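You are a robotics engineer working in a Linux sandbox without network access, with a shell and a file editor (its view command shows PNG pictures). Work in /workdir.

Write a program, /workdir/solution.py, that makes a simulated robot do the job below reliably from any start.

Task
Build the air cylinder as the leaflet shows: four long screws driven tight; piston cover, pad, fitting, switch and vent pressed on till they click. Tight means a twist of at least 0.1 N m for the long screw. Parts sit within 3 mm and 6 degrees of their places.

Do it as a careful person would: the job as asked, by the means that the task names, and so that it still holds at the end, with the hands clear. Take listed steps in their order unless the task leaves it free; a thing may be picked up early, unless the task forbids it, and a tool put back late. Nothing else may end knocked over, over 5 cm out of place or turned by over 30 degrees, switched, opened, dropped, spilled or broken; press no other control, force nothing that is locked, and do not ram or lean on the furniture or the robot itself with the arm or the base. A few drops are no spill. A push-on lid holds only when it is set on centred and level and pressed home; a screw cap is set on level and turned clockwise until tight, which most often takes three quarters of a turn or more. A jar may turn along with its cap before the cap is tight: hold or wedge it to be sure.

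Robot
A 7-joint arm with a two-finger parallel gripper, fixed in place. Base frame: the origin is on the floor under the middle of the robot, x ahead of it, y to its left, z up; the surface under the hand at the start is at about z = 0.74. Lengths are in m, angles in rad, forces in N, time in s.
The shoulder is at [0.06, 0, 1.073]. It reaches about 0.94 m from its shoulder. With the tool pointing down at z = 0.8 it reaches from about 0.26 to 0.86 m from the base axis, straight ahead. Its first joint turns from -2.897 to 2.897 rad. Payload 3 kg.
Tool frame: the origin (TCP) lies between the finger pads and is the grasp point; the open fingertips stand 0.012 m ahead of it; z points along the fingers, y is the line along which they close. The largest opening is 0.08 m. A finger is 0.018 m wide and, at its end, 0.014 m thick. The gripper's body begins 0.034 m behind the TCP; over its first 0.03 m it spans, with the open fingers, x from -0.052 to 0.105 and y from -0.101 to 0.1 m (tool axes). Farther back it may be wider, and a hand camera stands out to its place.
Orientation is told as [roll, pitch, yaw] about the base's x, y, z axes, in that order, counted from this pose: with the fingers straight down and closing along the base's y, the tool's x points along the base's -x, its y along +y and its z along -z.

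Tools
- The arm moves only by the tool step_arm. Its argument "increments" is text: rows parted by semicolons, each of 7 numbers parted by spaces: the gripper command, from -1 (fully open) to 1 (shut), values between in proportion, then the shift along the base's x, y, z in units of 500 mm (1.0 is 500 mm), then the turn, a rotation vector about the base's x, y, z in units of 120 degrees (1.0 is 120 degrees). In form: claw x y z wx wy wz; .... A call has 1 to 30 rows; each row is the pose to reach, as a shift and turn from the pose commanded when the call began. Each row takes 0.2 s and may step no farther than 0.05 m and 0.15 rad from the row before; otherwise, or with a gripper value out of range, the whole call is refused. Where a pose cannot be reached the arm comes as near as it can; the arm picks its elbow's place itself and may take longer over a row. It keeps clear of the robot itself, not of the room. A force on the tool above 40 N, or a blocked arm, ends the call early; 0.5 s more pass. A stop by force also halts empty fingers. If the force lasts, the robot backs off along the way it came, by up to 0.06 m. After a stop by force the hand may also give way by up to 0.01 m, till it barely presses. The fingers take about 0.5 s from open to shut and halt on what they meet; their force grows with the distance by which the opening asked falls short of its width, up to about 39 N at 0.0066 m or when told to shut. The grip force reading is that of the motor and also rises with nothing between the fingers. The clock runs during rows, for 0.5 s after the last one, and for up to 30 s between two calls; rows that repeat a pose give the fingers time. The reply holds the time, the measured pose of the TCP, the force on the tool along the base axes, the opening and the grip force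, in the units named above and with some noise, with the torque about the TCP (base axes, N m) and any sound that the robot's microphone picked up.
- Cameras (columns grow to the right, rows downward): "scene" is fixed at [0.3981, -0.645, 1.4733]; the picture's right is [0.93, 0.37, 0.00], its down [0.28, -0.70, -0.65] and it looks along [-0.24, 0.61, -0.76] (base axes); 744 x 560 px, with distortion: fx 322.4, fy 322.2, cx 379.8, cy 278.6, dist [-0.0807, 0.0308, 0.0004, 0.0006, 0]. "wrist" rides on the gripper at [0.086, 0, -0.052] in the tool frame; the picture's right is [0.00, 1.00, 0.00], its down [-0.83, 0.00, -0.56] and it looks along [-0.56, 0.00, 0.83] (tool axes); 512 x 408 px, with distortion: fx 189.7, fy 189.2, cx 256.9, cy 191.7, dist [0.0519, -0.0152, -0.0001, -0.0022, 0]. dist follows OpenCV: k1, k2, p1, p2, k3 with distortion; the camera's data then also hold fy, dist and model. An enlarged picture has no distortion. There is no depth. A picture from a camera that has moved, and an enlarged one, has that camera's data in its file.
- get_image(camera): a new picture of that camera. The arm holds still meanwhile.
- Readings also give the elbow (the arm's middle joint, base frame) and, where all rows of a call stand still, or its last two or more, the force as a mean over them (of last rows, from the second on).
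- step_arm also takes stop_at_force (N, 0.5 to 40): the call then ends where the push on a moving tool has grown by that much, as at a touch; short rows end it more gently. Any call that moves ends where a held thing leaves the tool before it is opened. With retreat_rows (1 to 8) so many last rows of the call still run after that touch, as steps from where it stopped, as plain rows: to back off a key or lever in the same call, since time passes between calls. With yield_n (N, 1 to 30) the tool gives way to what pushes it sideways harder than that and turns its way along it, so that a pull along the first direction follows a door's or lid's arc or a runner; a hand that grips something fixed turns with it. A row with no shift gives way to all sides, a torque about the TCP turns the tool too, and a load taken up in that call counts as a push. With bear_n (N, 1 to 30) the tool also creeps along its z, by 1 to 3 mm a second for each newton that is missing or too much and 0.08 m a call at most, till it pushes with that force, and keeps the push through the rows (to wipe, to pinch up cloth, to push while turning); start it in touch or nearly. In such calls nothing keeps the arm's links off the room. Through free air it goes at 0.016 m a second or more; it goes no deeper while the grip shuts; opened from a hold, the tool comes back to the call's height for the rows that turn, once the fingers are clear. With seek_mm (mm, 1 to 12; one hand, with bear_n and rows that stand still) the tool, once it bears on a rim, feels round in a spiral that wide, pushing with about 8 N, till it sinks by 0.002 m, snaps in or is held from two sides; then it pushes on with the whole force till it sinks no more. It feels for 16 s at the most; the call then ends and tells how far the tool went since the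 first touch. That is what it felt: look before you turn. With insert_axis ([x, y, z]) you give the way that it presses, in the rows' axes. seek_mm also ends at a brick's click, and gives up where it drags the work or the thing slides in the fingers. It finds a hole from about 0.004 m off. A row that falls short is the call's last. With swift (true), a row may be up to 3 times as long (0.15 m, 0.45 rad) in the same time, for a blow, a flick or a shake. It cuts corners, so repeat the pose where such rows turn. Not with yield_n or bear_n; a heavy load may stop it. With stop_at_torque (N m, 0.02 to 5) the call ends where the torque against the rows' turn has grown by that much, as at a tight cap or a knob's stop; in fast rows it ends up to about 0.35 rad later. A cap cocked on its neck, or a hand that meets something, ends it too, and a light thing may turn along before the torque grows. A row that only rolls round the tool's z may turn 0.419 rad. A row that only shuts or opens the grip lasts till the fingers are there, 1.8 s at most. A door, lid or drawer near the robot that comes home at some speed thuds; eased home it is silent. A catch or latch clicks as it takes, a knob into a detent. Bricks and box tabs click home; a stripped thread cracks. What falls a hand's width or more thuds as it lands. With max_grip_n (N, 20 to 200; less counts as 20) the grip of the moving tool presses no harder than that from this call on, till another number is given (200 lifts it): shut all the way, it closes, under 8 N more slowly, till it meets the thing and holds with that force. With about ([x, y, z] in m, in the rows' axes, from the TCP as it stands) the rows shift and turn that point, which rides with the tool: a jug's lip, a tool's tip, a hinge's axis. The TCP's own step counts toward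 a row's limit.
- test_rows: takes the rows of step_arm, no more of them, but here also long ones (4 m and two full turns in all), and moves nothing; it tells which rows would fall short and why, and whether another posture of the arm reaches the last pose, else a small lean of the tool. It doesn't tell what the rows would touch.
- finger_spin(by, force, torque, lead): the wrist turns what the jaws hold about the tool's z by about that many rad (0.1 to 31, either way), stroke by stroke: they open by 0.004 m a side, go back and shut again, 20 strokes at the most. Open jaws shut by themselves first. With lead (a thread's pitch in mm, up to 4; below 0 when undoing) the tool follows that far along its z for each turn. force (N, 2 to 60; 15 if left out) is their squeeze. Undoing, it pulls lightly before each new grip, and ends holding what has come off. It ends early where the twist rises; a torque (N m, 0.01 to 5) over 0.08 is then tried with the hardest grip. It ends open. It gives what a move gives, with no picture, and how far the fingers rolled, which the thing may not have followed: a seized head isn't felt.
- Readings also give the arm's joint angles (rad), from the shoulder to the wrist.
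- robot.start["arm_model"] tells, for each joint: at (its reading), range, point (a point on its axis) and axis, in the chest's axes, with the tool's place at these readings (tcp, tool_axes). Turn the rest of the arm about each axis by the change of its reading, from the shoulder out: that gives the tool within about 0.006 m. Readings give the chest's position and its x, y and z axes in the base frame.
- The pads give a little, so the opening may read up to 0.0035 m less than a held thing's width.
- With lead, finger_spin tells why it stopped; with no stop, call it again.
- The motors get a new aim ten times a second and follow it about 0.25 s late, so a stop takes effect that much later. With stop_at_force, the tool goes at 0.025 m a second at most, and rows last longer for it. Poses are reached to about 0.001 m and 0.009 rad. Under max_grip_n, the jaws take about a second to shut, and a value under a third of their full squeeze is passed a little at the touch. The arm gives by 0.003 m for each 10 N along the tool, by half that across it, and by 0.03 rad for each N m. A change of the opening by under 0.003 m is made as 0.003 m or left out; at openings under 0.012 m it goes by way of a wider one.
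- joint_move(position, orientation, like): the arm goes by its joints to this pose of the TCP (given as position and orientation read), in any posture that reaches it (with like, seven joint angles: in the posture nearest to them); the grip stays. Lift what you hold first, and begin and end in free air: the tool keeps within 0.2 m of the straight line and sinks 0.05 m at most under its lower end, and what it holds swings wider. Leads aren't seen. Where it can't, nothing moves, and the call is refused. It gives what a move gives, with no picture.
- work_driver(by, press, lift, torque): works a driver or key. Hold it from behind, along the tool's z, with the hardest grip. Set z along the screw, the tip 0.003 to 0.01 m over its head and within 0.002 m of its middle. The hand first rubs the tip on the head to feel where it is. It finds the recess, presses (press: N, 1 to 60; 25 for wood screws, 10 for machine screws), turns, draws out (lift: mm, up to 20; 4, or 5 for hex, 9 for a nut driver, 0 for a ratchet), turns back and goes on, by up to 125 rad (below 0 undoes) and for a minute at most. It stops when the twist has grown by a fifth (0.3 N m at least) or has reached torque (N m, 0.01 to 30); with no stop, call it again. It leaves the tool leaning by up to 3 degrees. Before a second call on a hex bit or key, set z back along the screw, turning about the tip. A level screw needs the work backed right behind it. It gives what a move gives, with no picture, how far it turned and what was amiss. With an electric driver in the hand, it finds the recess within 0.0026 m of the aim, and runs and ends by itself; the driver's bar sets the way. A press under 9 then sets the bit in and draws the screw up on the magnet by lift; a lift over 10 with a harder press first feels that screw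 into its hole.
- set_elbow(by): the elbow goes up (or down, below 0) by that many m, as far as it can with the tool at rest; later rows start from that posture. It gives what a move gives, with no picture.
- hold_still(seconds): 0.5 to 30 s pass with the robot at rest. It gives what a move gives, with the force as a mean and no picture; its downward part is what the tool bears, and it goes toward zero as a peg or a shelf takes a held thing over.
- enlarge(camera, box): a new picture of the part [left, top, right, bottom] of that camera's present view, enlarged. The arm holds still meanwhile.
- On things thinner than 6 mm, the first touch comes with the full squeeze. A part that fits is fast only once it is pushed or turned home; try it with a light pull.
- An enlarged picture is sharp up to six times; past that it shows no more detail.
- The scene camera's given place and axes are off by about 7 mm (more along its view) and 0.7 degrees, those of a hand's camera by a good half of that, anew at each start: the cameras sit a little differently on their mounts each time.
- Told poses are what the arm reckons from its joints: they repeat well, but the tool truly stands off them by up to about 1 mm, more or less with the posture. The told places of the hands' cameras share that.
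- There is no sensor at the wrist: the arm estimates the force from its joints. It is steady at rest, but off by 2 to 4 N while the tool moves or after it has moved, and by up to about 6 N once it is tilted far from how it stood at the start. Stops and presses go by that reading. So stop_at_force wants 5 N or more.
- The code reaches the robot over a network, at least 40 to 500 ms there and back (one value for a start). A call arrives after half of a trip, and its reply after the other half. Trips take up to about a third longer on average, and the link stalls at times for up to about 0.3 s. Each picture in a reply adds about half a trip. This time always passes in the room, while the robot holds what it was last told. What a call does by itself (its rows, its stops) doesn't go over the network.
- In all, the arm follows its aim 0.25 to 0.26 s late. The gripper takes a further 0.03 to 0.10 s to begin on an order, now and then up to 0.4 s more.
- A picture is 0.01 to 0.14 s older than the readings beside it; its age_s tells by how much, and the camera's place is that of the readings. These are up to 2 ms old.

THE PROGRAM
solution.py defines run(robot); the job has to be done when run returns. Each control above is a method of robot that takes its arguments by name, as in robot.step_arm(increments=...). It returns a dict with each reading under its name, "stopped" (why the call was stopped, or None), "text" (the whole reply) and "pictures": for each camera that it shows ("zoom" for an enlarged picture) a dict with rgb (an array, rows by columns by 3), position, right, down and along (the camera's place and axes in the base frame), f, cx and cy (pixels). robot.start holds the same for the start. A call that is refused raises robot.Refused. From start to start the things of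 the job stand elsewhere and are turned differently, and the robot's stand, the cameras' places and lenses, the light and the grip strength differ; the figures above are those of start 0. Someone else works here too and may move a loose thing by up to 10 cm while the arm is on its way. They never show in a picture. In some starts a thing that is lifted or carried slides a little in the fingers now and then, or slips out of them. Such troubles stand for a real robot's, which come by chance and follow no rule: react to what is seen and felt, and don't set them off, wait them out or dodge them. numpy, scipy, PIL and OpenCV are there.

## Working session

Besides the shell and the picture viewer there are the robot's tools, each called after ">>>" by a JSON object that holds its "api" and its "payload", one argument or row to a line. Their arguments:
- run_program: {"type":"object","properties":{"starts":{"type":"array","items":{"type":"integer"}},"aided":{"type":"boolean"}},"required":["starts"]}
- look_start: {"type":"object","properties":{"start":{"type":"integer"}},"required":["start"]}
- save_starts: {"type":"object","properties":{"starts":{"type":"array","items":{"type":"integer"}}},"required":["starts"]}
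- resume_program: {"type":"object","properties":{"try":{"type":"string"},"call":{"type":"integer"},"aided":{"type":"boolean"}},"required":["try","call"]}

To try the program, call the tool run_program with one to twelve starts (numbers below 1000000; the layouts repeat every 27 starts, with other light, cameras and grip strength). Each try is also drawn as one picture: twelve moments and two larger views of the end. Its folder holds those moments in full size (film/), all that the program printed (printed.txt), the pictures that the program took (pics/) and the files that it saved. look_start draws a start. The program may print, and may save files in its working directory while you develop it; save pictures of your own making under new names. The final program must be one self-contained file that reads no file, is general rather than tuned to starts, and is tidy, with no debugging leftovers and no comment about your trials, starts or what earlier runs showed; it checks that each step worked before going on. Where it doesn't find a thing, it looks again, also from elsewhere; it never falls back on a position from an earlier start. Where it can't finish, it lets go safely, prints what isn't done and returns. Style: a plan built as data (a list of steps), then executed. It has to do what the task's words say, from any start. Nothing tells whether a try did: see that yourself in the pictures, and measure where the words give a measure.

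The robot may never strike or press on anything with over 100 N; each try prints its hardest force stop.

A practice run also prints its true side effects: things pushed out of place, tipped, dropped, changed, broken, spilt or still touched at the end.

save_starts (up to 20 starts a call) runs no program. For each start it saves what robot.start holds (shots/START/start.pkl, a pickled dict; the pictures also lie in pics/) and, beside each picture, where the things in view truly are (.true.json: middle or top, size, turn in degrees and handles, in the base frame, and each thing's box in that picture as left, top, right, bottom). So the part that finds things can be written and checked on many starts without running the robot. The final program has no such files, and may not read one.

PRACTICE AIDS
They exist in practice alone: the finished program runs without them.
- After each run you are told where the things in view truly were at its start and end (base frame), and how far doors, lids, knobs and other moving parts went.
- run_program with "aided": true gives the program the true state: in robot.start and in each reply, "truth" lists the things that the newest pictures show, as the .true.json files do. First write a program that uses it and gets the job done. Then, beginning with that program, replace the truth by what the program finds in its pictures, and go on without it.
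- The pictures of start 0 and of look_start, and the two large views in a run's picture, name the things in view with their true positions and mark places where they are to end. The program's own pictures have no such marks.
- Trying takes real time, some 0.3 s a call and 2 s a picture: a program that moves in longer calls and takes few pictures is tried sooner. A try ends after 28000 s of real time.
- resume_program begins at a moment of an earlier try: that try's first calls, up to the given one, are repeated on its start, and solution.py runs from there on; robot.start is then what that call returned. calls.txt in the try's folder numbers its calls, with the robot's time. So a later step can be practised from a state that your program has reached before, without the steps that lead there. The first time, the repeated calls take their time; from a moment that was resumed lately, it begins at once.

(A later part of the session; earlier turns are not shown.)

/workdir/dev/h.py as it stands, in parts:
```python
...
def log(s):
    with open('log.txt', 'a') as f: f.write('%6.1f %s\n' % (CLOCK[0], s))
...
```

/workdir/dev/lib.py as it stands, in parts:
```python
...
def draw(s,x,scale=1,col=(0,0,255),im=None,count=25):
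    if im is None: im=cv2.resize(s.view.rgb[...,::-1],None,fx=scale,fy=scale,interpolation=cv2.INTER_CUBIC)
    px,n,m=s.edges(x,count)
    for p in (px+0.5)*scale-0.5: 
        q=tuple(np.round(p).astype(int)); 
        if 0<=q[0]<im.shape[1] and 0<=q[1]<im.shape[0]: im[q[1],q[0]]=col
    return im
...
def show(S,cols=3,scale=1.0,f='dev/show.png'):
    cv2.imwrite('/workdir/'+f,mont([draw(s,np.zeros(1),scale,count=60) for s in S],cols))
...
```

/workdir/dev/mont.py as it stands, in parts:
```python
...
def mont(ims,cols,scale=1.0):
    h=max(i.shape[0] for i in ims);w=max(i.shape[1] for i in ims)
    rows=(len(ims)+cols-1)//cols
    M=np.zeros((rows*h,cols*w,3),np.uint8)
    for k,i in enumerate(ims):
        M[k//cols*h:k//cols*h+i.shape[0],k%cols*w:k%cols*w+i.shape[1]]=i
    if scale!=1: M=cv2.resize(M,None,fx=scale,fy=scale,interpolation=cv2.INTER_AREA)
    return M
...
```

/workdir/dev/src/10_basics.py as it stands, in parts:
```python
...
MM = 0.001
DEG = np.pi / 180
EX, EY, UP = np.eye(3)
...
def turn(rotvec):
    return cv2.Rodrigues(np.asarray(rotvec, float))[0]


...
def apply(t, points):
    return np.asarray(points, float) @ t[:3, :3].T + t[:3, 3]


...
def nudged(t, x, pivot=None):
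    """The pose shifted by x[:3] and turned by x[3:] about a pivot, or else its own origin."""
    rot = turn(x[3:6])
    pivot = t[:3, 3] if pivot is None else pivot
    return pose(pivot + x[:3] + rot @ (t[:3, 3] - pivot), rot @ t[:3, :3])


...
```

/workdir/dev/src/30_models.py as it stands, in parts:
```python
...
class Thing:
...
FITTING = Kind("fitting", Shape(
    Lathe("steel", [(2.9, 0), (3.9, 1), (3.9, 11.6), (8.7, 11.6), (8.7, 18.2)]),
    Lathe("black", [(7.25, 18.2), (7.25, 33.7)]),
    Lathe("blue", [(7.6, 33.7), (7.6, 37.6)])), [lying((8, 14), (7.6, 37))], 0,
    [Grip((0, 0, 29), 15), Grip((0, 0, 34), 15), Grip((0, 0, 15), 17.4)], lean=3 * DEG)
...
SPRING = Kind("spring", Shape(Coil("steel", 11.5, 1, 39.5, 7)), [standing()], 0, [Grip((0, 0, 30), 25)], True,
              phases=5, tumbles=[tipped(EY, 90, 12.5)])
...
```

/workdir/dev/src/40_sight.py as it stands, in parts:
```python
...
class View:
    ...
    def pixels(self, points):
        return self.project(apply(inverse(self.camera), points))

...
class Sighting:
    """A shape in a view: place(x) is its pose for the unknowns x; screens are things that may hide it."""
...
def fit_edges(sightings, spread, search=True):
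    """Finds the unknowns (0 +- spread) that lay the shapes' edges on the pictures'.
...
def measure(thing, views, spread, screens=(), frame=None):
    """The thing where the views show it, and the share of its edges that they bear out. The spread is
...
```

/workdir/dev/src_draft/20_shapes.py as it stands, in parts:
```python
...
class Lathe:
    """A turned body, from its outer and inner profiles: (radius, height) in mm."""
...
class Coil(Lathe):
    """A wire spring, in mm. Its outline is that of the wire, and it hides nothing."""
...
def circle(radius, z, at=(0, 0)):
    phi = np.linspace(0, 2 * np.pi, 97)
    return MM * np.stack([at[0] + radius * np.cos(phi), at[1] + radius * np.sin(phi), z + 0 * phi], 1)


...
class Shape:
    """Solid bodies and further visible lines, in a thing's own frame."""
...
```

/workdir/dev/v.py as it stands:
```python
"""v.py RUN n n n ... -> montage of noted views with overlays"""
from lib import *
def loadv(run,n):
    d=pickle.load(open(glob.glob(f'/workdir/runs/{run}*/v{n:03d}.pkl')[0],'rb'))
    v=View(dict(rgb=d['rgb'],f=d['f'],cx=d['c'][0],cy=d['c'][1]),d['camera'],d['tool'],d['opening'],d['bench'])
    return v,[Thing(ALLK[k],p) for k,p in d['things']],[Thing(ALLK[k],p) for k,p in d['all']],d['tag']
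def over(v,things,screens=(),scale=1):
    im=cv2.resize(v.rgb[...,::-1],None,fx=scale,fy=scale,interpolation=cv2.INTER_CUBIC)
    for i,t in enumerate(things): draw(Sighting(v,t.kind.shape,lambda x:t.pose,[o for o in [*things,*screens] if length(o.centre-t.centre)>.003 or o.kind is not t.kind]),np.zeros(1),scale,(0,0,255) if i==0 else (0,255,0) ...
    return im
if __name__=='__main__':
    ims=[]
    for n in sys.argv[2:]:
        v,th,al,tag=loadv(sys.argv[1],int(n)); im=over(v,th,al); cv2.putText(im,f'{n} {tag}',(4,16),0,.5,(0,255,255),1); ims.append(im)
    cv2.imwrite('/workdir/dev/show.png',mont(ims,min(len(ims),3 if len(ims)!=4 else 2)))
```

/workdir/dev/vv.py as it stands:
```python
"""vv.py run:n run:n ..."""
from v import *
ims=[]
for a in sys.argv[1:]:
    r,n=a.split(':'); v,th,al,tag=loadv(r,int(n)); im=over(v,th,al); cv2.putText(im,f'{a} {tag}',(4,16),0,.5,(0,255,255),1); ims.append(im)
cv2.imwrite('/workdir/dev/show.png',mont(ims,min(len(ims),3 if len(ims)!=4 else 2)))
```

View /workdir/dev/show.png

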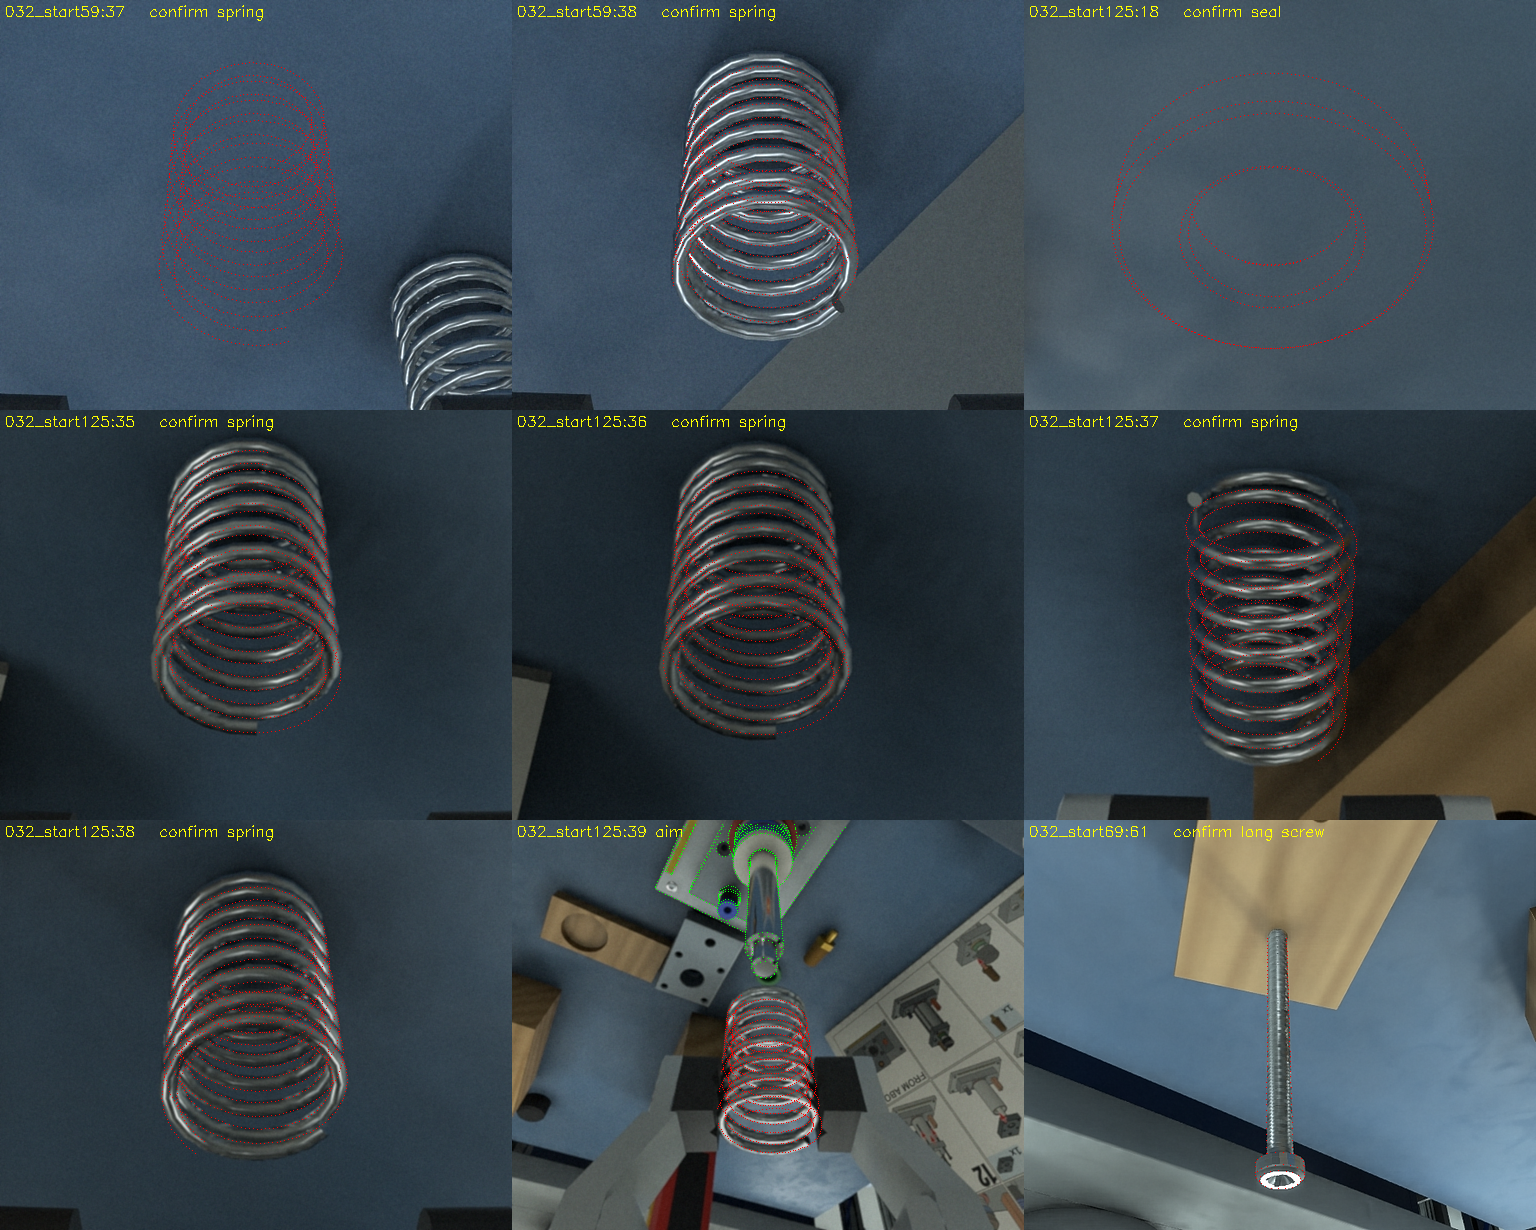

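```bash
cd /workdir && python3 - <<'EOF'
import re,glob
for f in sorted(glob.glob('runs/03[02]_*/log.txt')):
    cur=''
    for l in open(f):
        m=re.search(r' grip (.*?) short',l)
        if m: cur=m.group(1)
        m=re.search(r'aim rank=(\d).*support=\[(.*?)\] moved=\[(.*?)\] turned=(\S+).*(#\d+)',l)
        if m:
            mv=[float(x) for x in m.group(3).split()]
            if int(m.group(1)) or max(map(abs,mv))>2.2: print(f[5:17],cur,m.groups())
EOF
grep -h "passed its limit" -B4 -A2 runs/032_start59/log.txt | cut -c1-170;  grep -n "held thing" -B14 runs/032_start125/replies.txt | grep 'position: \[0.[3-9]\|gripper\|clock\|---\|heard' | cut -c1-200; grep 'found fitting' runs/032_start97/log.txt
```

```text
030_start30/ gasket ('1', '0.41 0.47 0.47', '-0.69 -0.20 -0.96', '0.35', '#5')
030_start30/ fitting ('2', '0.37 0.45 0.55', '-1.89 -0.21 2.26', '3.72', '#9')
030_start30/ fitting ('1', '0.38 0.49 0.52', '-0.16 0.16 2.13', '1.39', '#23')
030_start30/ fitting ('2', '0.41 0.46 0.51', '2.01 -0.19 1.23', '8.48', '#24')
030_start30/ fitting ('1', '0.50 0.59 0.60', '0.45 -0.00 0.45', '1.99', '#25')
030_start30/ fitting ('1', '0.57 0.63 0.66', '-0.93 -0.20 -0.09', '0.74', '#34')
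030_start30/ fitting ('2', '0.36 0.41 0.52', '-1.83 -0.28 2.85', '3.37', '#36')
030_start30/ switch ('2', '0.47 0.54 0.59', '-1.02 -0.34 0.80', '2.11', '#45')
030_start30/ front cap ('1', '0.52 0.63 0.51', '2.24 -0.27 2.15', '5.36', '#80')
030_start30/ long screw ('1', '0.55 0.61 0.59', '-1.73 -0.10 -1.75', '0.80', '#97')
030_start30/ pad ('1', '0.38 0.43 0.43', '-2.83 0.54 0.87', '0.15', '#122')
030_start54/ gasket ('1', '0.38 0.43 0.45', '-0.20 -0.27 0.24', '0.57', '#5')
032_start125 gasket ('1', '0.42 0.51 0.51', '-1.01 -0.43 -0.55', '0.23', '#3')
032_start125 switch ('2', '0.53 0.51 0.63', '-1.99 -0.30 0.37', '2.57', '#12')
032_start125 front cap ('2', '0.36 0.45 0.51', '-1.41 -0.74 4.16', '2.41', '#51')
032_start125 pad ('1', '0.50 0.58 0.61', '-2.82 -0.37 1.31', '1.72', '#90')
032_start125 pad ('1', '0.41 0.48 0.40', '0.66 -0.02 -0.56', '0.82', '#91')
032_start31/ fitting ('2', '0.43 0.43 0.59', '6.10 -0.05 5.28', '18.32', '#9')
032_start59/ gasket ('2', '0.36 0.36 0.47', '-0.79 -0.36 -0.77', '0.54', '#7')
032_start59/ fitting ('1', '0.39 0.44 0.42', '0.11 -0.41 0.45', '2.88', '#10')
032_start59/ front cap ('1', '0.51 0.55 0.58', '-0.99 -0.50 4.40', '0.10', '#51')
032_start59/ pad ('1', '0.59 0.65 0.67', '-2.75 -0.43 1.20', '0.28', '#91')
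032_start59/ vent ('1', '0.43 0.53 0.55', '0.52 -0.30 -0.93', '2.53', '#95')
032_start63/ gasket ('1', '0.40 0.47 0.42', '-0.67 0.34 -0.14', '0.45', '#3')
032_start63/ gasket ('1', '0.41 0.50 0.50', '0.00 0.00 -0.02', '0.05', '#4')
032_start63/ front cap ('2', '0.45 0.44 0.54', '1.30 0.25 -2.16', '2.03', '#47')
032_start63/ electric driver ('1', '0.48 0.55 0.55', '2.28 0.23 -0.54', '1.32', '#72')
032_start63/ pad ('2', '0.45 0.55 0.63', '-3.96 0.23 1.84', '0.32', '#86')
032_start63/ vent ('1', '0.44 0.48 0.49', '0.16 0.35 -0.72', '1.80', '#90')
032_start69/ gasket ('2', '0.36 0.37 0.51', '-0.41 0.19 -0.86', '0.80', '#2')
032_start69/ switch ('2', '0.47 0.49 0.59', '-0.06 -0.22 0.87', '1.52', '#10')
032_start97/ fitting ('2', '0.37 0.35 0.51', '-0.37 0.16 3.13', '11.37', '#9')
032_start97/ fitting ('2', '0.44 0.49 0.54', '-2.02 -0.09 2.12', '0.91', '#11')
  25.7 Drag pad cost=6.70 opening=19.80 tilt=50.00
  62.3   confirm pad score=0.49 shift=[-0.36 -0.04 -0.05]
  64.3   confirm pad score=0.46 shift=[-0.25 0.12 -1.19] #1
  67.2    step_arm: stopped=stopped in row 4: the force on the tool changed by as much a F=[0.00 0.30 -0.30] 
  68.3    step_arm: stopped=stopped in row 3: the force on the tool passed its limit at  F=[-2.30 0.40 2.50] stops so far=1, the hardest at 40 N
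  68.3 dragged pad height=1.05 push=7.60 force=[-2.30 0.40 2.50] went=[-3.10 -7.30 -0.30]
  69.8    step_arm: stopped=None F=[-2.30 -2.40 1.40] stops so far=1, the hardest at 40 N
--
 100.6    step_arm: stopped=None F=[-1.10 0.00 -1.20] stops so far=1, the hardest at 40 N
 100.6   confirm pad score=0.47 shift=[-0.20 0.10 -0.24] #4
 102.0    step_arm: stopped=None F=[-0.80 -0.60 0.50] stops so far=1, the hardest at 40 N
 103.4    step_arm: stopped=stopped in row 4: the force on the tool changed by as much a F=[-2.60 -0.70 2.10] stops so far=1, the hardest at 40 N
 107.6    step_arm: stopped=stopped in row 17: the force on the tool passed its limit at F=[-1.10 0.40 0.20] stops so far=2, the hardest at 40 N
 107.6 dragged pad height=1.28 push=8.50 force=[-1.10 0.40 0.20] went=[-44.00 -64.60 -16.50]
 109.2    step_arm: stopped=None F=[-2.20 0.00 1.90] stops so far=2, the hardest at 40 N
2154---- 219 step_arm 
2155-clock: 384.9
2156-position: [0.5122, 0.6584, 0.8746]
2160-gripper_width: 0.0
2306---- 236 step_arm 
2307-clock: 413.6
2308-position: [0.5188, 0.6554, 0.9428]
2312-gripper_width: 0.0
  27.4   found fitting score=0.43 at=[146.00 494.80 748.18]
 371.3   found fitting score=0.24 at=[833.89 499.41 748.29]
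```

```bash
cd /workdir && grep -n "passed its limit" -B42 runs/032_start31/replies.txt | grep -v 'chest\|allow\|grip_force\|elbow' | cut -c1-220 | tail -34; grep -n "passed its limit" -B42 runs/032_start59/replies.txt | grep -v 'chest\|allow\|grip_force\|elbow' | cut -c1-220 | grep -- '---\|position\|orient\|force\|joint' ; sed -n 60,66p runs/032_start31/calls.txt | cut -c1-1500
```

```text
560-6.06 times; it has an f, cx and cy of its own
561---- 62 step_arm 
562-clock: 135.4
563-position: [0.6811, 0.3284, 0.77]
564-orientation: [0.002, 0.436, 0.873]
565-ft_force: [-0.2, -0.8, 1.9]
566-moment: [0.13, -0.11, 0.24]
567-gripper_width: 0.08
569-joint angles: [0.574, 1.237, -0.099, 0.822, -0.051, 1.496, -0.337]
574---- 63 step_arm stop_at_force=6
575-clock: 137.1
576-position: [0.6822, 0.3283, 0.7599]
577-orientation: [-0.007, 0.433, 0.867]
578-ft_force: [0.4, -0.9, 2.7]
579-moment: [-0.02, -0.13, 0.2]
580-gripper_width: 0.08
582-joint angles: [0.574, 1.262, -0.099, 0.803, -0.054, 1.485, -0.33]
587-stopped in row 4: the force on the tool changed by as much as was asked; the commanded pose now lies on the row's line, as far along as the tool got
588---- 64 step_arm bear_n=9.9 insert_axis=[0, 0, -1]
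589-clock: 140.7
590-position: [0.6439, 0.3975, 0.7579]
591-orientation: [-0.021, 0.438, 0.862]
592-ft_force: [-0.2, -0.7, 1.4]
593-moment: [0.17, -0.09, 0.09]
594-gripper_width: 0.08
596-joint angles: [0.661, 1.337, -0.075, 0.663, -0.045, 1.562, -0.229]
601-stops so far: 1, the hardest at 40 N
602:stopped in row 15: the force on the tool passed its limit at 40 N (the readings are from after the stop); the commanded pose is now the measured one
195---- 27 step_arm 
197-position: [0.9318, -0.1265, 0.7878]
198-orientation: [0.002, 0.873, -2.618]
199-ft_force: [-1.4, -0.8, -0.4]
203-joint angles: [-0.258, 1.438, 0.183, 0.667, 0.86, 0.557, 1.688]
208---- 28 step_arm stop_at_force=6
210-position: [0.9318, -0.1276, 0.7779]
211-orientation: [0.0, 0.873, -2.618]
212-ft_force: [0.0, 0.3, -0.3]
216-joint angles: [-0.253, 1.497, 0.178, 0.585, 0.841, 0.576, 1.71]
221-stopped in row 4: the force on the tool changed by as much as was asked; the commanded pose now lies on the row's line, as far along as the tool got
222---- 29 step_arm bear_n=7.6 insert_axis=[0, 0, -1]
224-position: [0.9287, -0.1349, 0.7776]
225-orientation: [-0.002, 0.88, -2.621]
226-ft_force: [-2.3, 0.4, 2.5]
230-joint angles: [-0.272, 1.471, 0.194, 0.632, 0.86, 0.567, 1.672]
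236:stopped in row 3: the force on the tool passed its limit at 40 N (the readings are from after the stop); the commanded pose is now the measured one
495-position: [0.9286, -0.1358, 0.7876]
496-orientation: [0.003, 0.871, -2.612]
497-ft_force: [-0.8, -0.6, 0.5]
501-joint angles: [-0.278, 1.428, 0.195, 0.684, 0.853, 0.564, 1.67]
507---- 57 step_arm stop_at_force=6
509-position: [0.9284, -0.137, 0.7778]
510-orientation: [0.003, 0.873, -2.618]
511-ft_force: [-2.6, -0.7, 2.1]
515-joint angles: [-0.272, 1.475, 0.192, 0.625, 0.845, 0.571, 1.684]
521-stopped in row 4: the force on the tool changed by as much as was asked; the commanded pose now lies on the row's line, as far along as the tool got
522---- 58 step_arm bear_n=8.5 insert_axis=[0, 0, -1]
524-position: [0.8844, -0.2016, 0.7613]
525-orientation: [0.101, 0.853, -2.545]
526-ft_force: [-1.1, 0.4, 0.2]
530-joint angles: [-0.421, 1.314, 0.265, 0.951, 0.939, 0.471, 1.393]
536:stopped in row 17: the force on the tool passed its limit at 40 N (the readings are from after the stop); the commanded pose is now the measured one
60 133.6 s step_arm
61 133.7 s enlarge
62 135.4 s step_arm
63 137.1 s step_arm
64 140.7 s step_arm
65 142.1 s step_arm
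66 142.3 s enlarge
```

```bash
cd /workdir && export OMP_NUM_THREADS=1 OPENBLAS_NUM_THREADS=1; grep -h 'plan pad' -A22 runs/032_start{59,63,125}/log.txt | grep 'confirm pad.*#\|plan\|aim\|lowered\|felt\|grip' | cut -c1-150; python3 dev/vv.py 032_start59:90 032_start59:91 032_start63:86 032_start125:90 032_start125:51 032_start59:51
```

```text
 724.5 plan pad cost=[0.24 0.05] fall=0.50 tilt=[-15.00 -15.01]
 731.9   confirm pad score=0.44 shift=[-0.19 -0.15 0.71] #90
 735.9 grip pad short=0.18 opening=34.50 width=36.00
 743.0 aim rank=1.00 support=[0.59 0.65 0.67] moved=[-2.75 -0.43 1.20] turned=0.28 shift=[0.02 -0.33 -0.06] #91
 744.8 aim rank=0.00 support=[0.61 0.60 0.61] moved=[0.02 0.06 0.01] turned=0.20 shift=[0.11 -0.35 0.74] #92
 748.9 lowered short=9.63 fall=0.50 force=[-1.90 0.30 2.30]
 755.1 felt short=1.83 aside=[0.75 -0.19 1.83] force=[-0.70 0.20 -0.30]
 671.4 plan pad cost=[0.43 0.27] fall=2.80 tilt=[-25.00 -25.01]
 676.6   confirm pad score=0.47 shift=[0.22 0.18 -0.31] #85
 680.7 grip pad short=0.13 opening=34.70 width=36.00
 686.0 aim rank=2.00 support=[0.45 0.55 0.63] moved=[-3.96 0.23 1.84] turned=0.32 shift=[-0.48 0.25 0.12] #86
 688.0 aim rank=0.00 support=[0.63 0.63 0.63] moved=[0.18 0.16 -0.14] turned=0.16 shift=[-1.03 -0.03 -0.11] #87
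 694.3 lowered short=0.58 fall=2.80 force=[5.60 -0.50 3.00]
 706.8 plan vent cost=[0.42 1.12] fall=3.86 tilt=[16.86 -74.97]
 891.1 plan pad cost=[4.37 0.60] fall=0.00 tilt=[0.00 -0.00]
 903.7   confirm pad score=0.48 shift=[-0.34 -0.01 -0.60] #89
 909.4 grip pad short=-0.89 opening=34.20 width=36.00
 920.2 aim rank=1.00 support=[0.50 0.58 0.61] moved=[-2.82 -0.37 1.31] turned=1.72 shift=[0.11 -0.13 -0.18] #90
 922.8 aim rank=1.00 support=[0.41 0.48 0.40] moved=[0.66 -0.02 -0.56] turned=0.82 shift=[0.34 -0.33 0.01] #91
 928.5 lowered short=9.46 fall=0.00 force=[1.50 -0.50 0.60]
 934.9 felt short=-0.94 aside=[2.86 0.89 -0.94] force=[1.50 0.00 1.50]
```

View /workdir/dev/show.png

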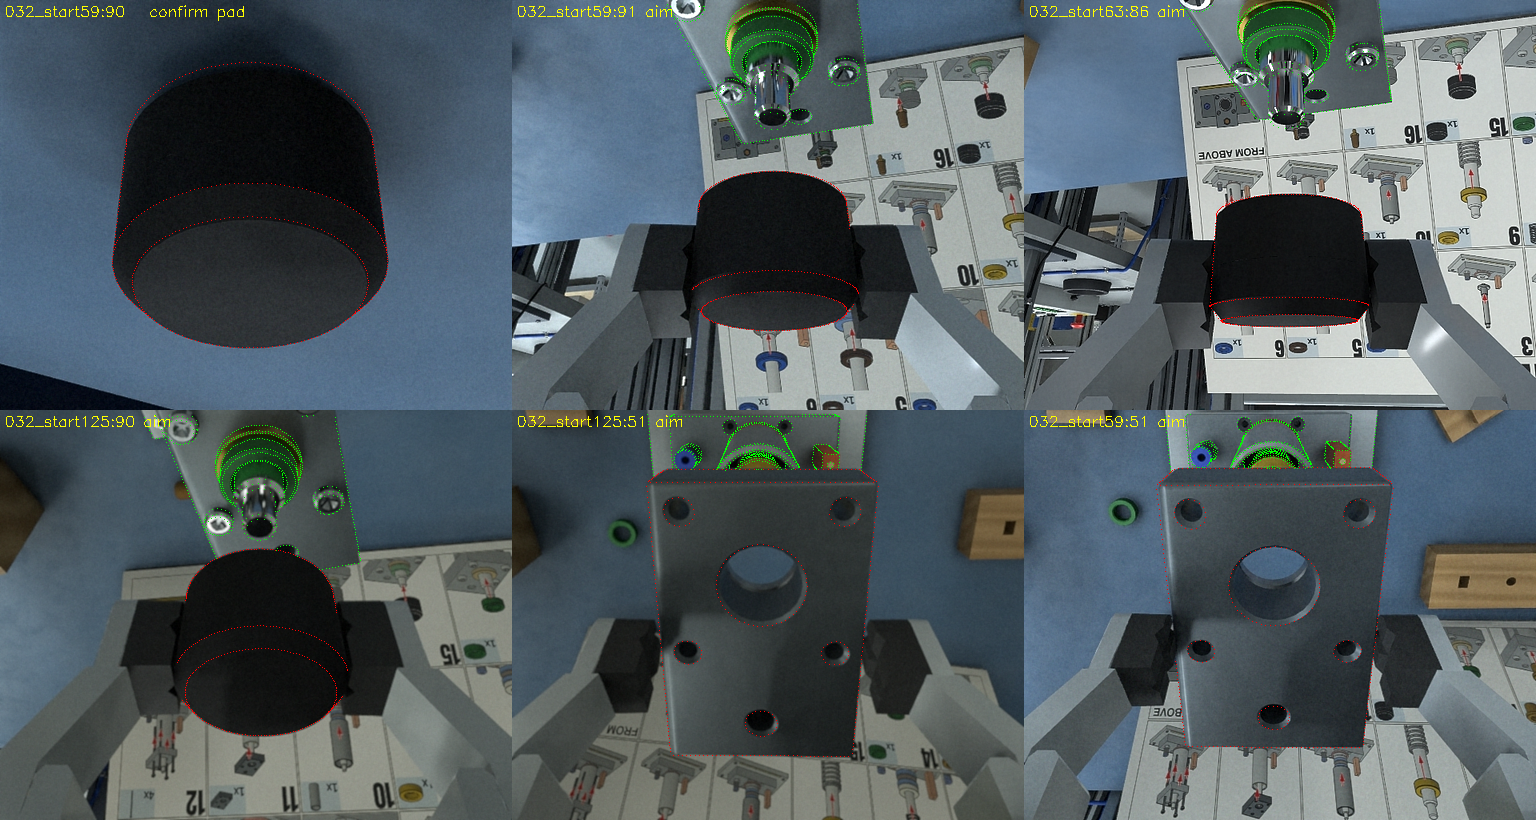

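```bash
cd /workdir && export OMP_NUM_THREADS=1 OPENBLAS_NUM_THREADS=1; grep -H 'confirm \(fitting\|vent\).*#' runs/03[02]*/log.txt | cut -c6-100; cat > dev/f2.py <<'EOF'
from v import *
def hexagon(flats,z0,z1):
    c=[flats/2/np.cos(np.pi/6)*turn(UP*(30+60*k)*DEG)[:,0] for k in range(7)]
    return [MM*np.array([a+UP*z,b+UP*z]) for a,b in zip(c,c[1:]) for z in (z0,z1)]+[MM*np.array([a+UP*z0,a+UP*z1]) for a in c[:6]]
def fit(AF=15.8,z0=11.6,z1=18.2): return Shape(
    Lathe("steel", [(2.9, 0), (3.9, 1), (3.9, z0)]), Lathe("steel",[(AF/2,z0),(AF/2,z1)],edges=False),
    Lathe("black", [(7.25, z1), (7.25, 33.7)]),
    Lathe("blue", [(7.6, 33.7), (7.6, 37.1), (7.1,37.6)],[(2.9,33.7),(2.9,37.1),(3.4,37.6)]),lines=hexagon(AF,z0,z1))
def vent(AF=17,z0=11,z1=17): return Shape(
    Lathe("brass", [(2.95, 0), (3.95, 1), (3.95, z0)]), Lathe("brass",[(AF/2,z0),(AF/2,z1)],edges=False),
    Lathe("ochre", [(8.5, 17), (7.5, 42), (5.5, 44)]),lines=hexagon(AF,z0,z1))
if __name__=='__main__':
    ims=[]
    for a in sys.argv[1:]:
        r,n=a.split(':'); v,th,al,tag=loadv(r,int(n)); t=th[0]
        k=replace(t.kind,shape=fit() if t.kind is FITTING else vent(),phases=5)
        s,sup=measure(Thing(k,t.pose),[v],[MM,MM,MM,.03,.03,.03]); print(a,round(sup,2),(s.centre-t.centre)/MM)
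        im=cv2.resize(v.rgb[...,::-1],None,fx=2,fy=2,interpolation=cv2.INTER_CUBIC); im=np.clip(im*1.3,0,255).astype(np.uint8)
        draw(Sighting(v,k.shape,lambda x:s.pose,[]),np.zeros(1),2,(0,0,255),im,80); c=(v.pixels(s.centre)*2).astype(int)
        ims.append(cv2.getRectSubPix(im,(480,640),(float(c[0]),float(c[1]))))
    cv2.imwrite('dev/show.png',mont(ims,4))
EOF
python3 dev/f2.py 032_start31:8 032_start97:8 032_start125:6 032_start125:7 032_start59:94 032_start63:89 032_start125:93 032_start125:94
```

```text
030_start30/log.txt: 230.6   confirm vent score=0.31 shift=[0.19 -0.81 0.39] #3
030_start30/log.txt: 281.5   confirm fitting score=0.24 shift=[-0.02 -0.09 0.18] #8
030_start30/log.txt: 363.7   confirm fitting score=0.23 shift=[-0.19 -0.12 0.98] #21
030_start30/log.txt: 456.3   confirm fitting score=0.24 shift=[-0.20 -0.15 0.51] #35
030_start30/log.txt:1178.9   confirm vent score=0.32 shift=[0.42 -0.25 -0.30] #131
030_start54/log.txt:  80.6   confirm vent score=0.33 shift=[0.06 0.24 0.03] #1
030_start54/log.txt: 111.8   confirm vent score=0.33 shift=[-0.32 0.03 0.29] #2
030_start54/log.txt: 163.8   confirm fitting score=0.28 shift=[0.09 0.21 0.29] #7
030_start54/log.txt: 771.9   confirm vent score=0.31 shift=[-0.40 -0.32 0.65] #91
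032_start125/log.txt:  84.7   confirm vent score=0.36 shift=[0.01 0.11 -0.21] #1
032_start125/log.txt: 130.9   confirm fitting score=0.28 shift=[-0.07 0.26 0.26] #6
032_start125/log.txt: 957.6   confirm vent score=0.32 shift=[0.05 -0.22 0.46] #93
032_start31/log.txt: 182.6   confirm fitting score=0.25 shift=[0.12 0.04 0.22] #8
032_start59/log.txt: 152.6   confirm fitting score=0.26 shift=[0.29 0.42 0.44] #9
032_start59/log.txt: 782.6   confirm vent score=0.34 shift=[0.56 -0.32 0.04] #94
032_start63/log.txt: 133.2   confirm fitting score=0.30 shift=[0.05 -0.20 0.34] #6
032_start63/log.txt: 716.0   confirm vent score=0.36 shift=[-0.09 -0.12 0.05] #89
032_start69/log.txt: 101.4   confirm fitting score=0.30 shift=[0.13 0.02 0.04] #5
032_start97/log.txt: 118.0   confirm vent score=0.37 shift=[0.10 -0.15 -0.00] #2
032_start97/log.txt: 214.6   confirm fitting score=0.22 shift=[0.20 0.43 0.18] #8
032_start31:8 0.46 [1.6273 0.2106 0.7759]
032_start97:8 0.43 [0.476  1.5952 0.8467]
032_start125:6 0.35 [0.3565 0.0871 0.3909]
032_start125:7 0.46 [ 0.0777 -0.1161 -0.1001]
032_start59:94 0.53 [-0.1345  0.416  -0.1556]
032_start63:89 0.53 [-0.1812  0.2036  0.3498]
032_start125:93 0.47 [ 0.2868 -0.2663  0.3855]
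032_start125:94 0.55 [ 0.0501 -0.0754  0.061 ]
```

View /workdir/dev/show.png

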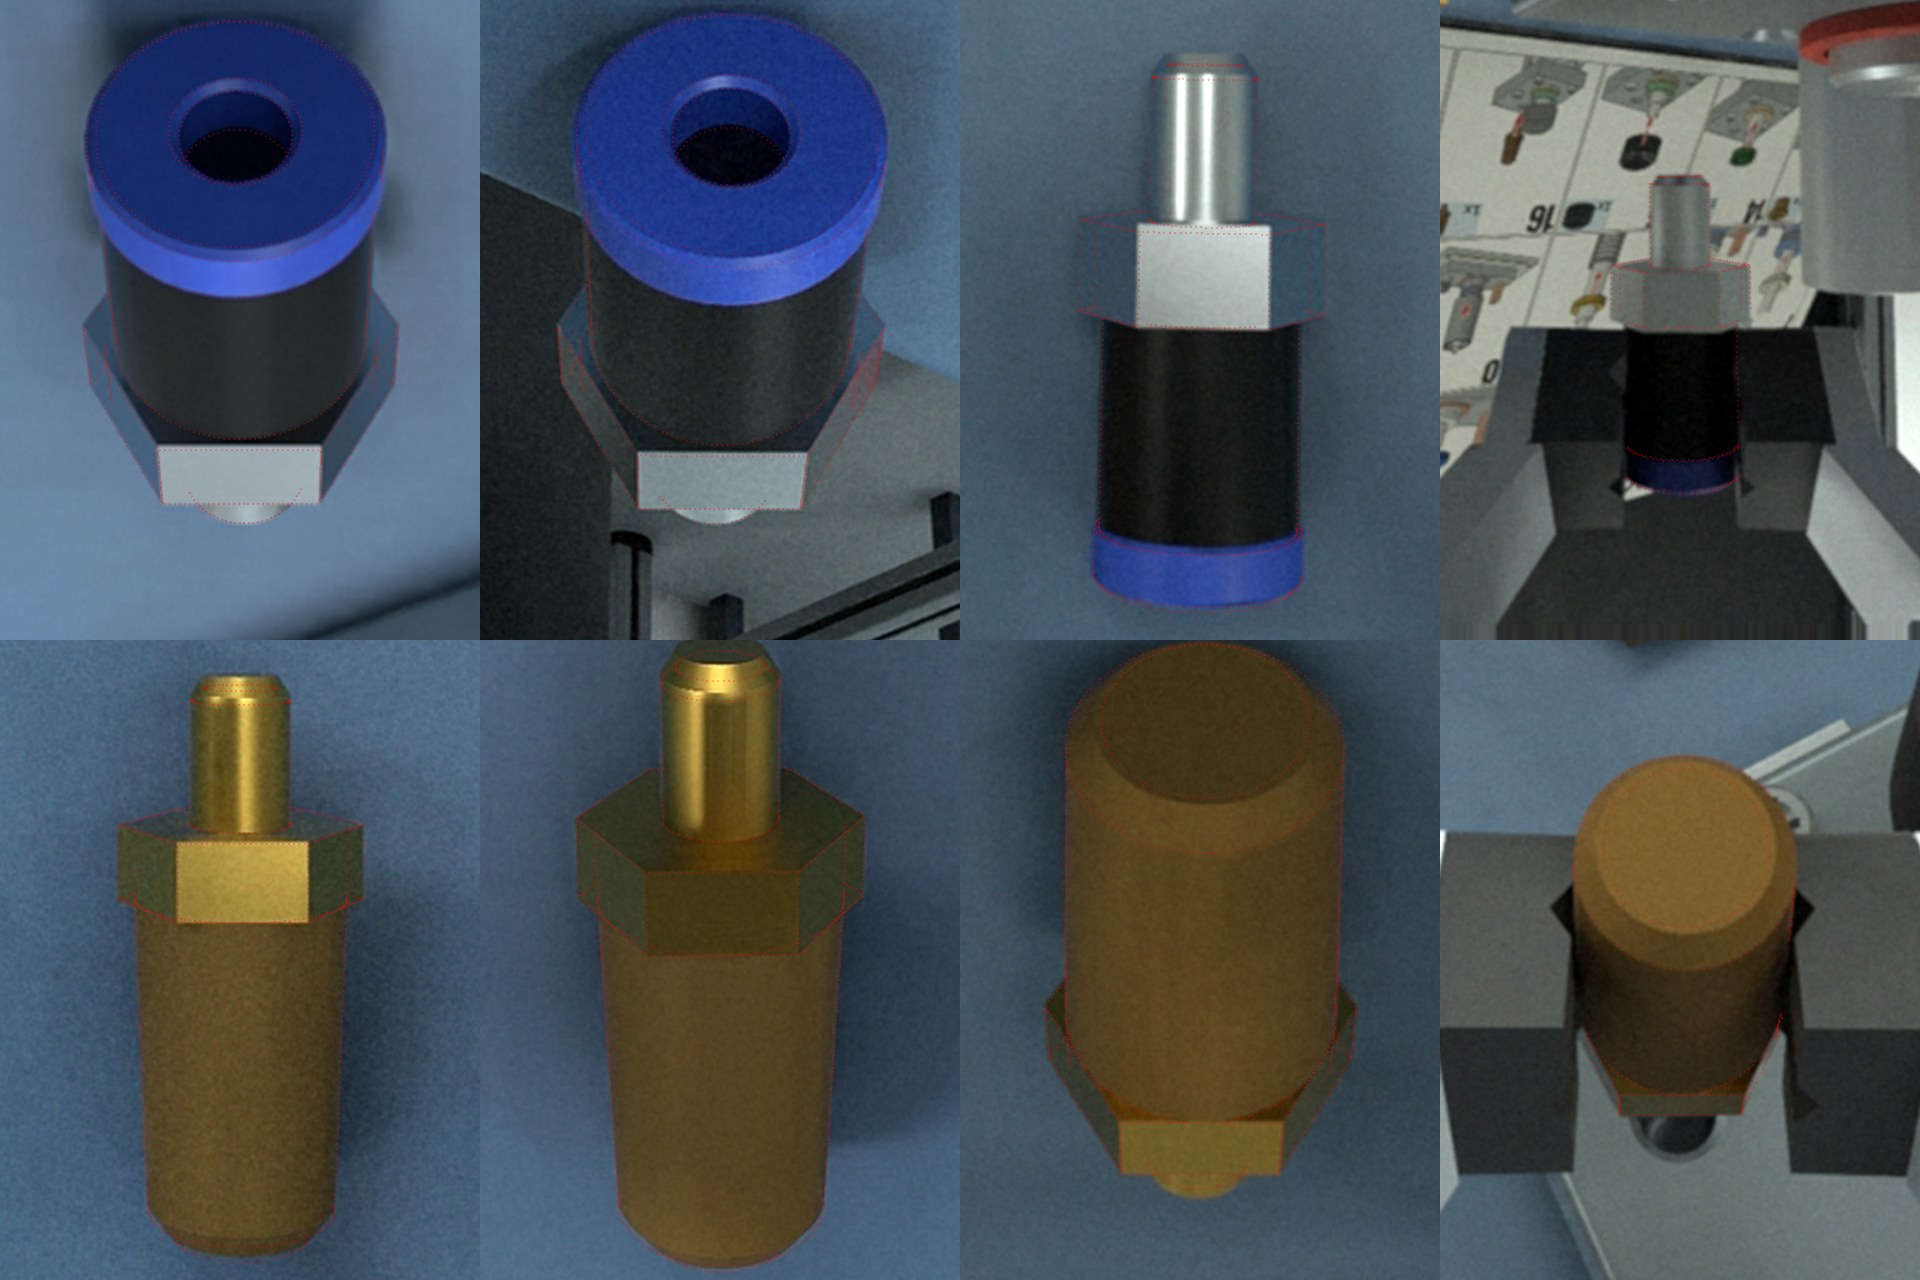

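```bash
cd /workdir && export OMP_NUM_THREADS=1 OPENBLAS_NUM_THREADS=1; cat > dev/f3.py <<'EOF'
from f2 import *
import re
from multiprocessing import Pool
def views(name,pat):
    out=[]
    for f in sorted(glob.glob('runs/03[02]_*/log.txt')):
        for l in open(f):
            m=re.search(pat+r'.*#(\d+)',l)
            if m:
                v,th,al,tag=loadv(f.split('/')[1],int(m.group(1)))
                if th[0].kind.name==name: out.append((f.split('/')[1]+':'+m.group(1),v,th[0]))
    return out
def tune(kind,build,d,steps,items,phases,rounds=3):
    k=replace(kind,shape=build(**d),phases=phases); sp=[1.5*MM]*3+[.04]*3
    fits=[measure(Thing(k,t.pose),[v],sp) for _,v,t in items]
    keep=[i for i,f in enumerate(fits) if f[1]>0.3]; items=[items[i] for i in keep]; poses=[fits[i][0].pose for i in keep]
    print([ (items[j][0],round(fits[i][1],2)) for j,i in enumerate(keep)],flush=True)
    def ev(d):
        sh=build(**d); tot=0; ps=[]
        for (_,v,t),p in zip(items,poses):
            c=apply(p,sh.centre); pl=lambda x:nudged(p,x,c)
            x,s=fit_edges([Sighting(v,sh,pl,[])],[1.5*MM]*3+[.04,.04,.1],search=False); tot+=s; ps.append(pl(x))
        return tot/len(items),ps
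    best,poses=ev(d)
    for r in range(rounds):
        for n,st in steps.items():
            for sg in (1,-1):
                while True:
                    e={**d,n:round(d[n]+sg*st/(1+r),3)}; s,ps=ev(e)
                    if s>best+.001: best,d,poses=s,e,ps
                    else: break
        print(r,round(best,3),d,flush=True)
    return d,items,poses
def fit2(AF,z0,z1,rb,zb,zt,rt,bv,ri,li,rs,zs): return Shape(
    Lathe("steel", [(rs-zs, 0), (rs, zs), (rs, z0)]), Lathe("steel",[(AF/2,z0),(AF/2,z1)],edges=False),
    Lathe("black", [(rb, z1), (rb, zb)]),
    Lathe("blue", [(rt, zb), (rt, zt-bv), (rt-bv,zt)],[(ri,zb),(ri,zt-li),(ri+li,zt)]),lines=hexagon(AF,z0,z1))
def coil(R,w,H,N,dead,first):
    c=Coil('steel',R,w,H,N); t=np.linspace(0,N,240); z=np.interp(t,[0,dead,N-dead,N],[w,w+first*dead,H-w-first*dead,H-w])
    c.path=MM*np.stack([R*np.cos(2*np.pi*t),R*np.sin(2*np.pi*t),z],1); return Shape(c)
if __name__=='__main__':
  if sys.argv[1]=='f':
    it=views('fitting','confirm fitting')
    tune(FITTING,fit2,dict(AF=16,z0=11,z1=18,rb=7.25,zb=33.7,zt=37.6,rt=7.6,bv=.5,ri=2.9,li=.5,rs=3.9,zs=1),dict(z0=.3,z1=.3,AF=.2,rb=.1,zb=.3,zt=.3,rt=.1,bv=.2,ri=.1,li=.2,rs=.1,zs=.2),it,1)
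  else:
    it=views('spring','confirm spring')+views('spring',' aim ')[::2]
    for N,dead in [(8,1),(7.5,.75),(8.5,1)]:
        d,items,poses=tune(SPRING,coil,dict(R=11.5,w=1,H=40,N=N,dead=dead,first=2.0),dict(N=.25,dead=.25,first=.5,H=.5,R=.2,w=.1),it,8,2)
EOF
(timeout 560 python3 dev/f3.py f > dev/f3f.out 2>&1 &) ; timeout 560 python3 dev/f3.py s; cat dev/f3f.out
```

```text
[('030_start30:67', 0.44), ('030_start54:35', 0.44), ('032_start125:35', 0.38), ('032_start125:36', 0.4), ('032_start125:37', 0.37), ('032_start125:38', 0.37), ('032_start59:38', 0.5), ('032_start63:34', 0.46), ('032_start69:33', 0.49), ('030_start30:68', 0.52), ('030_start54:36', 0.5), ('032_start125:39', 0.44), ('032_start59:39', 0.52), ('032_start63:35', 0.55), ('032_start69:34', 0.56)]
0 0.465 {'R': 11.5, 'w': 1, 'H': 40, 'N': 8, 'dead': 1, 'first': 2.0}
1 0.473 {'R': 11.6, 'w': 1, 'H': 40.25, 'N': 8, 'dead': 1, 'first': 2.25}
[('030_start30:67', 0.44), ('030_start54:35', 0.46), ('032_start125:35', 0.38), ('032_start125:36', 0.38), ('032_start125:37', 0.36), ('032_start125:38', 0.37), ('032_start59:38', 0.47), ('032_start63:34', 0.46), ('032_start69:33', 0.45), ('030_start30:68', 0.49), ('030_start54:36', 0.47), ('032_start125:39', 0.44), ('032_start59:39', 0.49), ('032_start63:35', 0.52), ('032_start69:34', 0.53)]
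0 0.454 {'R': 11.7, 'w': 1, 'H': 40, 'N': 7.5, 'dead': 0.75, 'first': 2.0}
1 0.462 {'R': 11.8, 'w': 1, 'H': 40, 'N': 7.5, 'dead': 0.75, 'first': 2.0}
[('030_start30:67', 0.42), ('030_start54:35', 0.44), ('032_start125:35', 0.39), ('032_start125:36', 0.38), ('032_start125:37', 0.36), ('032_start125:38', 0.38), ('032_start59:38', 0.45), ('032_start63:34', 0.47), ('032_start69:33', 0.48), ('030_start30:68', 0.5), ('030_start54:36', 0.48), ('032_start125:39', 0.48), ('032_start59:39', 0.53), ('032_start63:35', 0.55), ('032_start69:34', 0.56)]
0 0.47 {'R': 11.5, 'w': 0.9, 'H': 40, 'N': 8.5, 'dead': 1, 'first': 1.5}
1 0.479 {'R': 11.5, 'w': 0.9, 'H': 40, 'N': 8.5, 'dead': 1, 'first': 1.5}
[('030_start30:8', 0.45), ('030_start30:21', 0.44), ('030_start30:35', 0.45), ('030_start54:7', 0.31), ('032_start125:6', 0.35), ('032_start31:8', 0.46), ('032_start59:9', 0.5), ('032_start63:6', 0.49), ('032_start69:5', 0.49), ('032_start97:8', 0.47)]
0 0.564 {'AF': 15.8, 'z0': 11.3, 'z1': 18.6, 'rb': 7.25, 'zb': 33.7, 'zt': 37.3, 'rt': 7.7, 'bv': 0.5, 'ri': 2.9, 'li': 0.5, 'rs': 4.0, 'zs': 1}
1 0.62 {'AF': 15.8, 'z0': 11.45, 'z1': 18.6, 'rb': 7.25, 'zb': 33.7, 'zt': 37.45, 'rt': 7.7, 'bv': 0.4, 'ri': 2.9, 'li': 0.4, 'rs': 4.0, 'zs': 1}
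2 0.631 {'AF': 15.8, 'z0': 11.45, 'z1': 18.6, 'rb': 7.283, 'zb': 33.8, 'zt': 37.45, 'rt': 7.7, 'bv': 0.4, 'ri': 2.9, 'li': 0.4, 'rs': 4.0, 'zs': 1}
```

```bash
cd /workdir && export OMP_NUM_THREADS=1 OPENBLAS_NUM_THREADS=1; cat > dev/f4.py <<'EOF'
from f3 import *
ims=[]
for r,n in [('032_start125',37),('032_start59',38)]:
  for N,dead,first in [(None,0,0),(8,1,2.2),(8.5,1,1.5)]:
    v,th,al,tag=loadv(r,n); t=th[0]
    im=cv2.resize(v.rgb[...,::-1],None,fx=2.2,fy=2.2,interpolation=cv2.INTER_CUBIC); im=np.clip(im*1.5,0,255).astype(np.uint8); s=t
    if N:
        k=replace(SPRING,shape=coil(11.5,1,40,N,dead,first),phases=16)
        s,sup=measure(Thing(k,t.pose),[v],[2*MM,2*MM,MM,.03,.03,.1]); print(r,N,round(sup,2),(s.centre-t.centre)/MM)
        for p in v.pixels(apply(s.pose,k.shape.solids[0].path)): cv2.circle(im,tuple(((p+.5)*2.2-.5).round().astype(int)),1,(0,0,255),-1)
    c=(v.pixels(t.centre)*2.2); ims.append(cv2.getRectSubPix(im,(520,720),(float(c[0]),float(c[1]))))
cv2.imwrite('dev/show.png',mont(ims,3))
EOF
python3 dev/f4.py
```

```text
032_start125 8 0.39 [ 0.5995 -0.0484 -0.3308]
032_start125 8.5 0.39 [ 1.5393 -0.1201 -0.0318]
032_start59 8 0.5 [ 0.114   0.4468 -0.6164]
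032_start59 8.5 0.47 [-0.0016 -0.4943 -1.0475]
```

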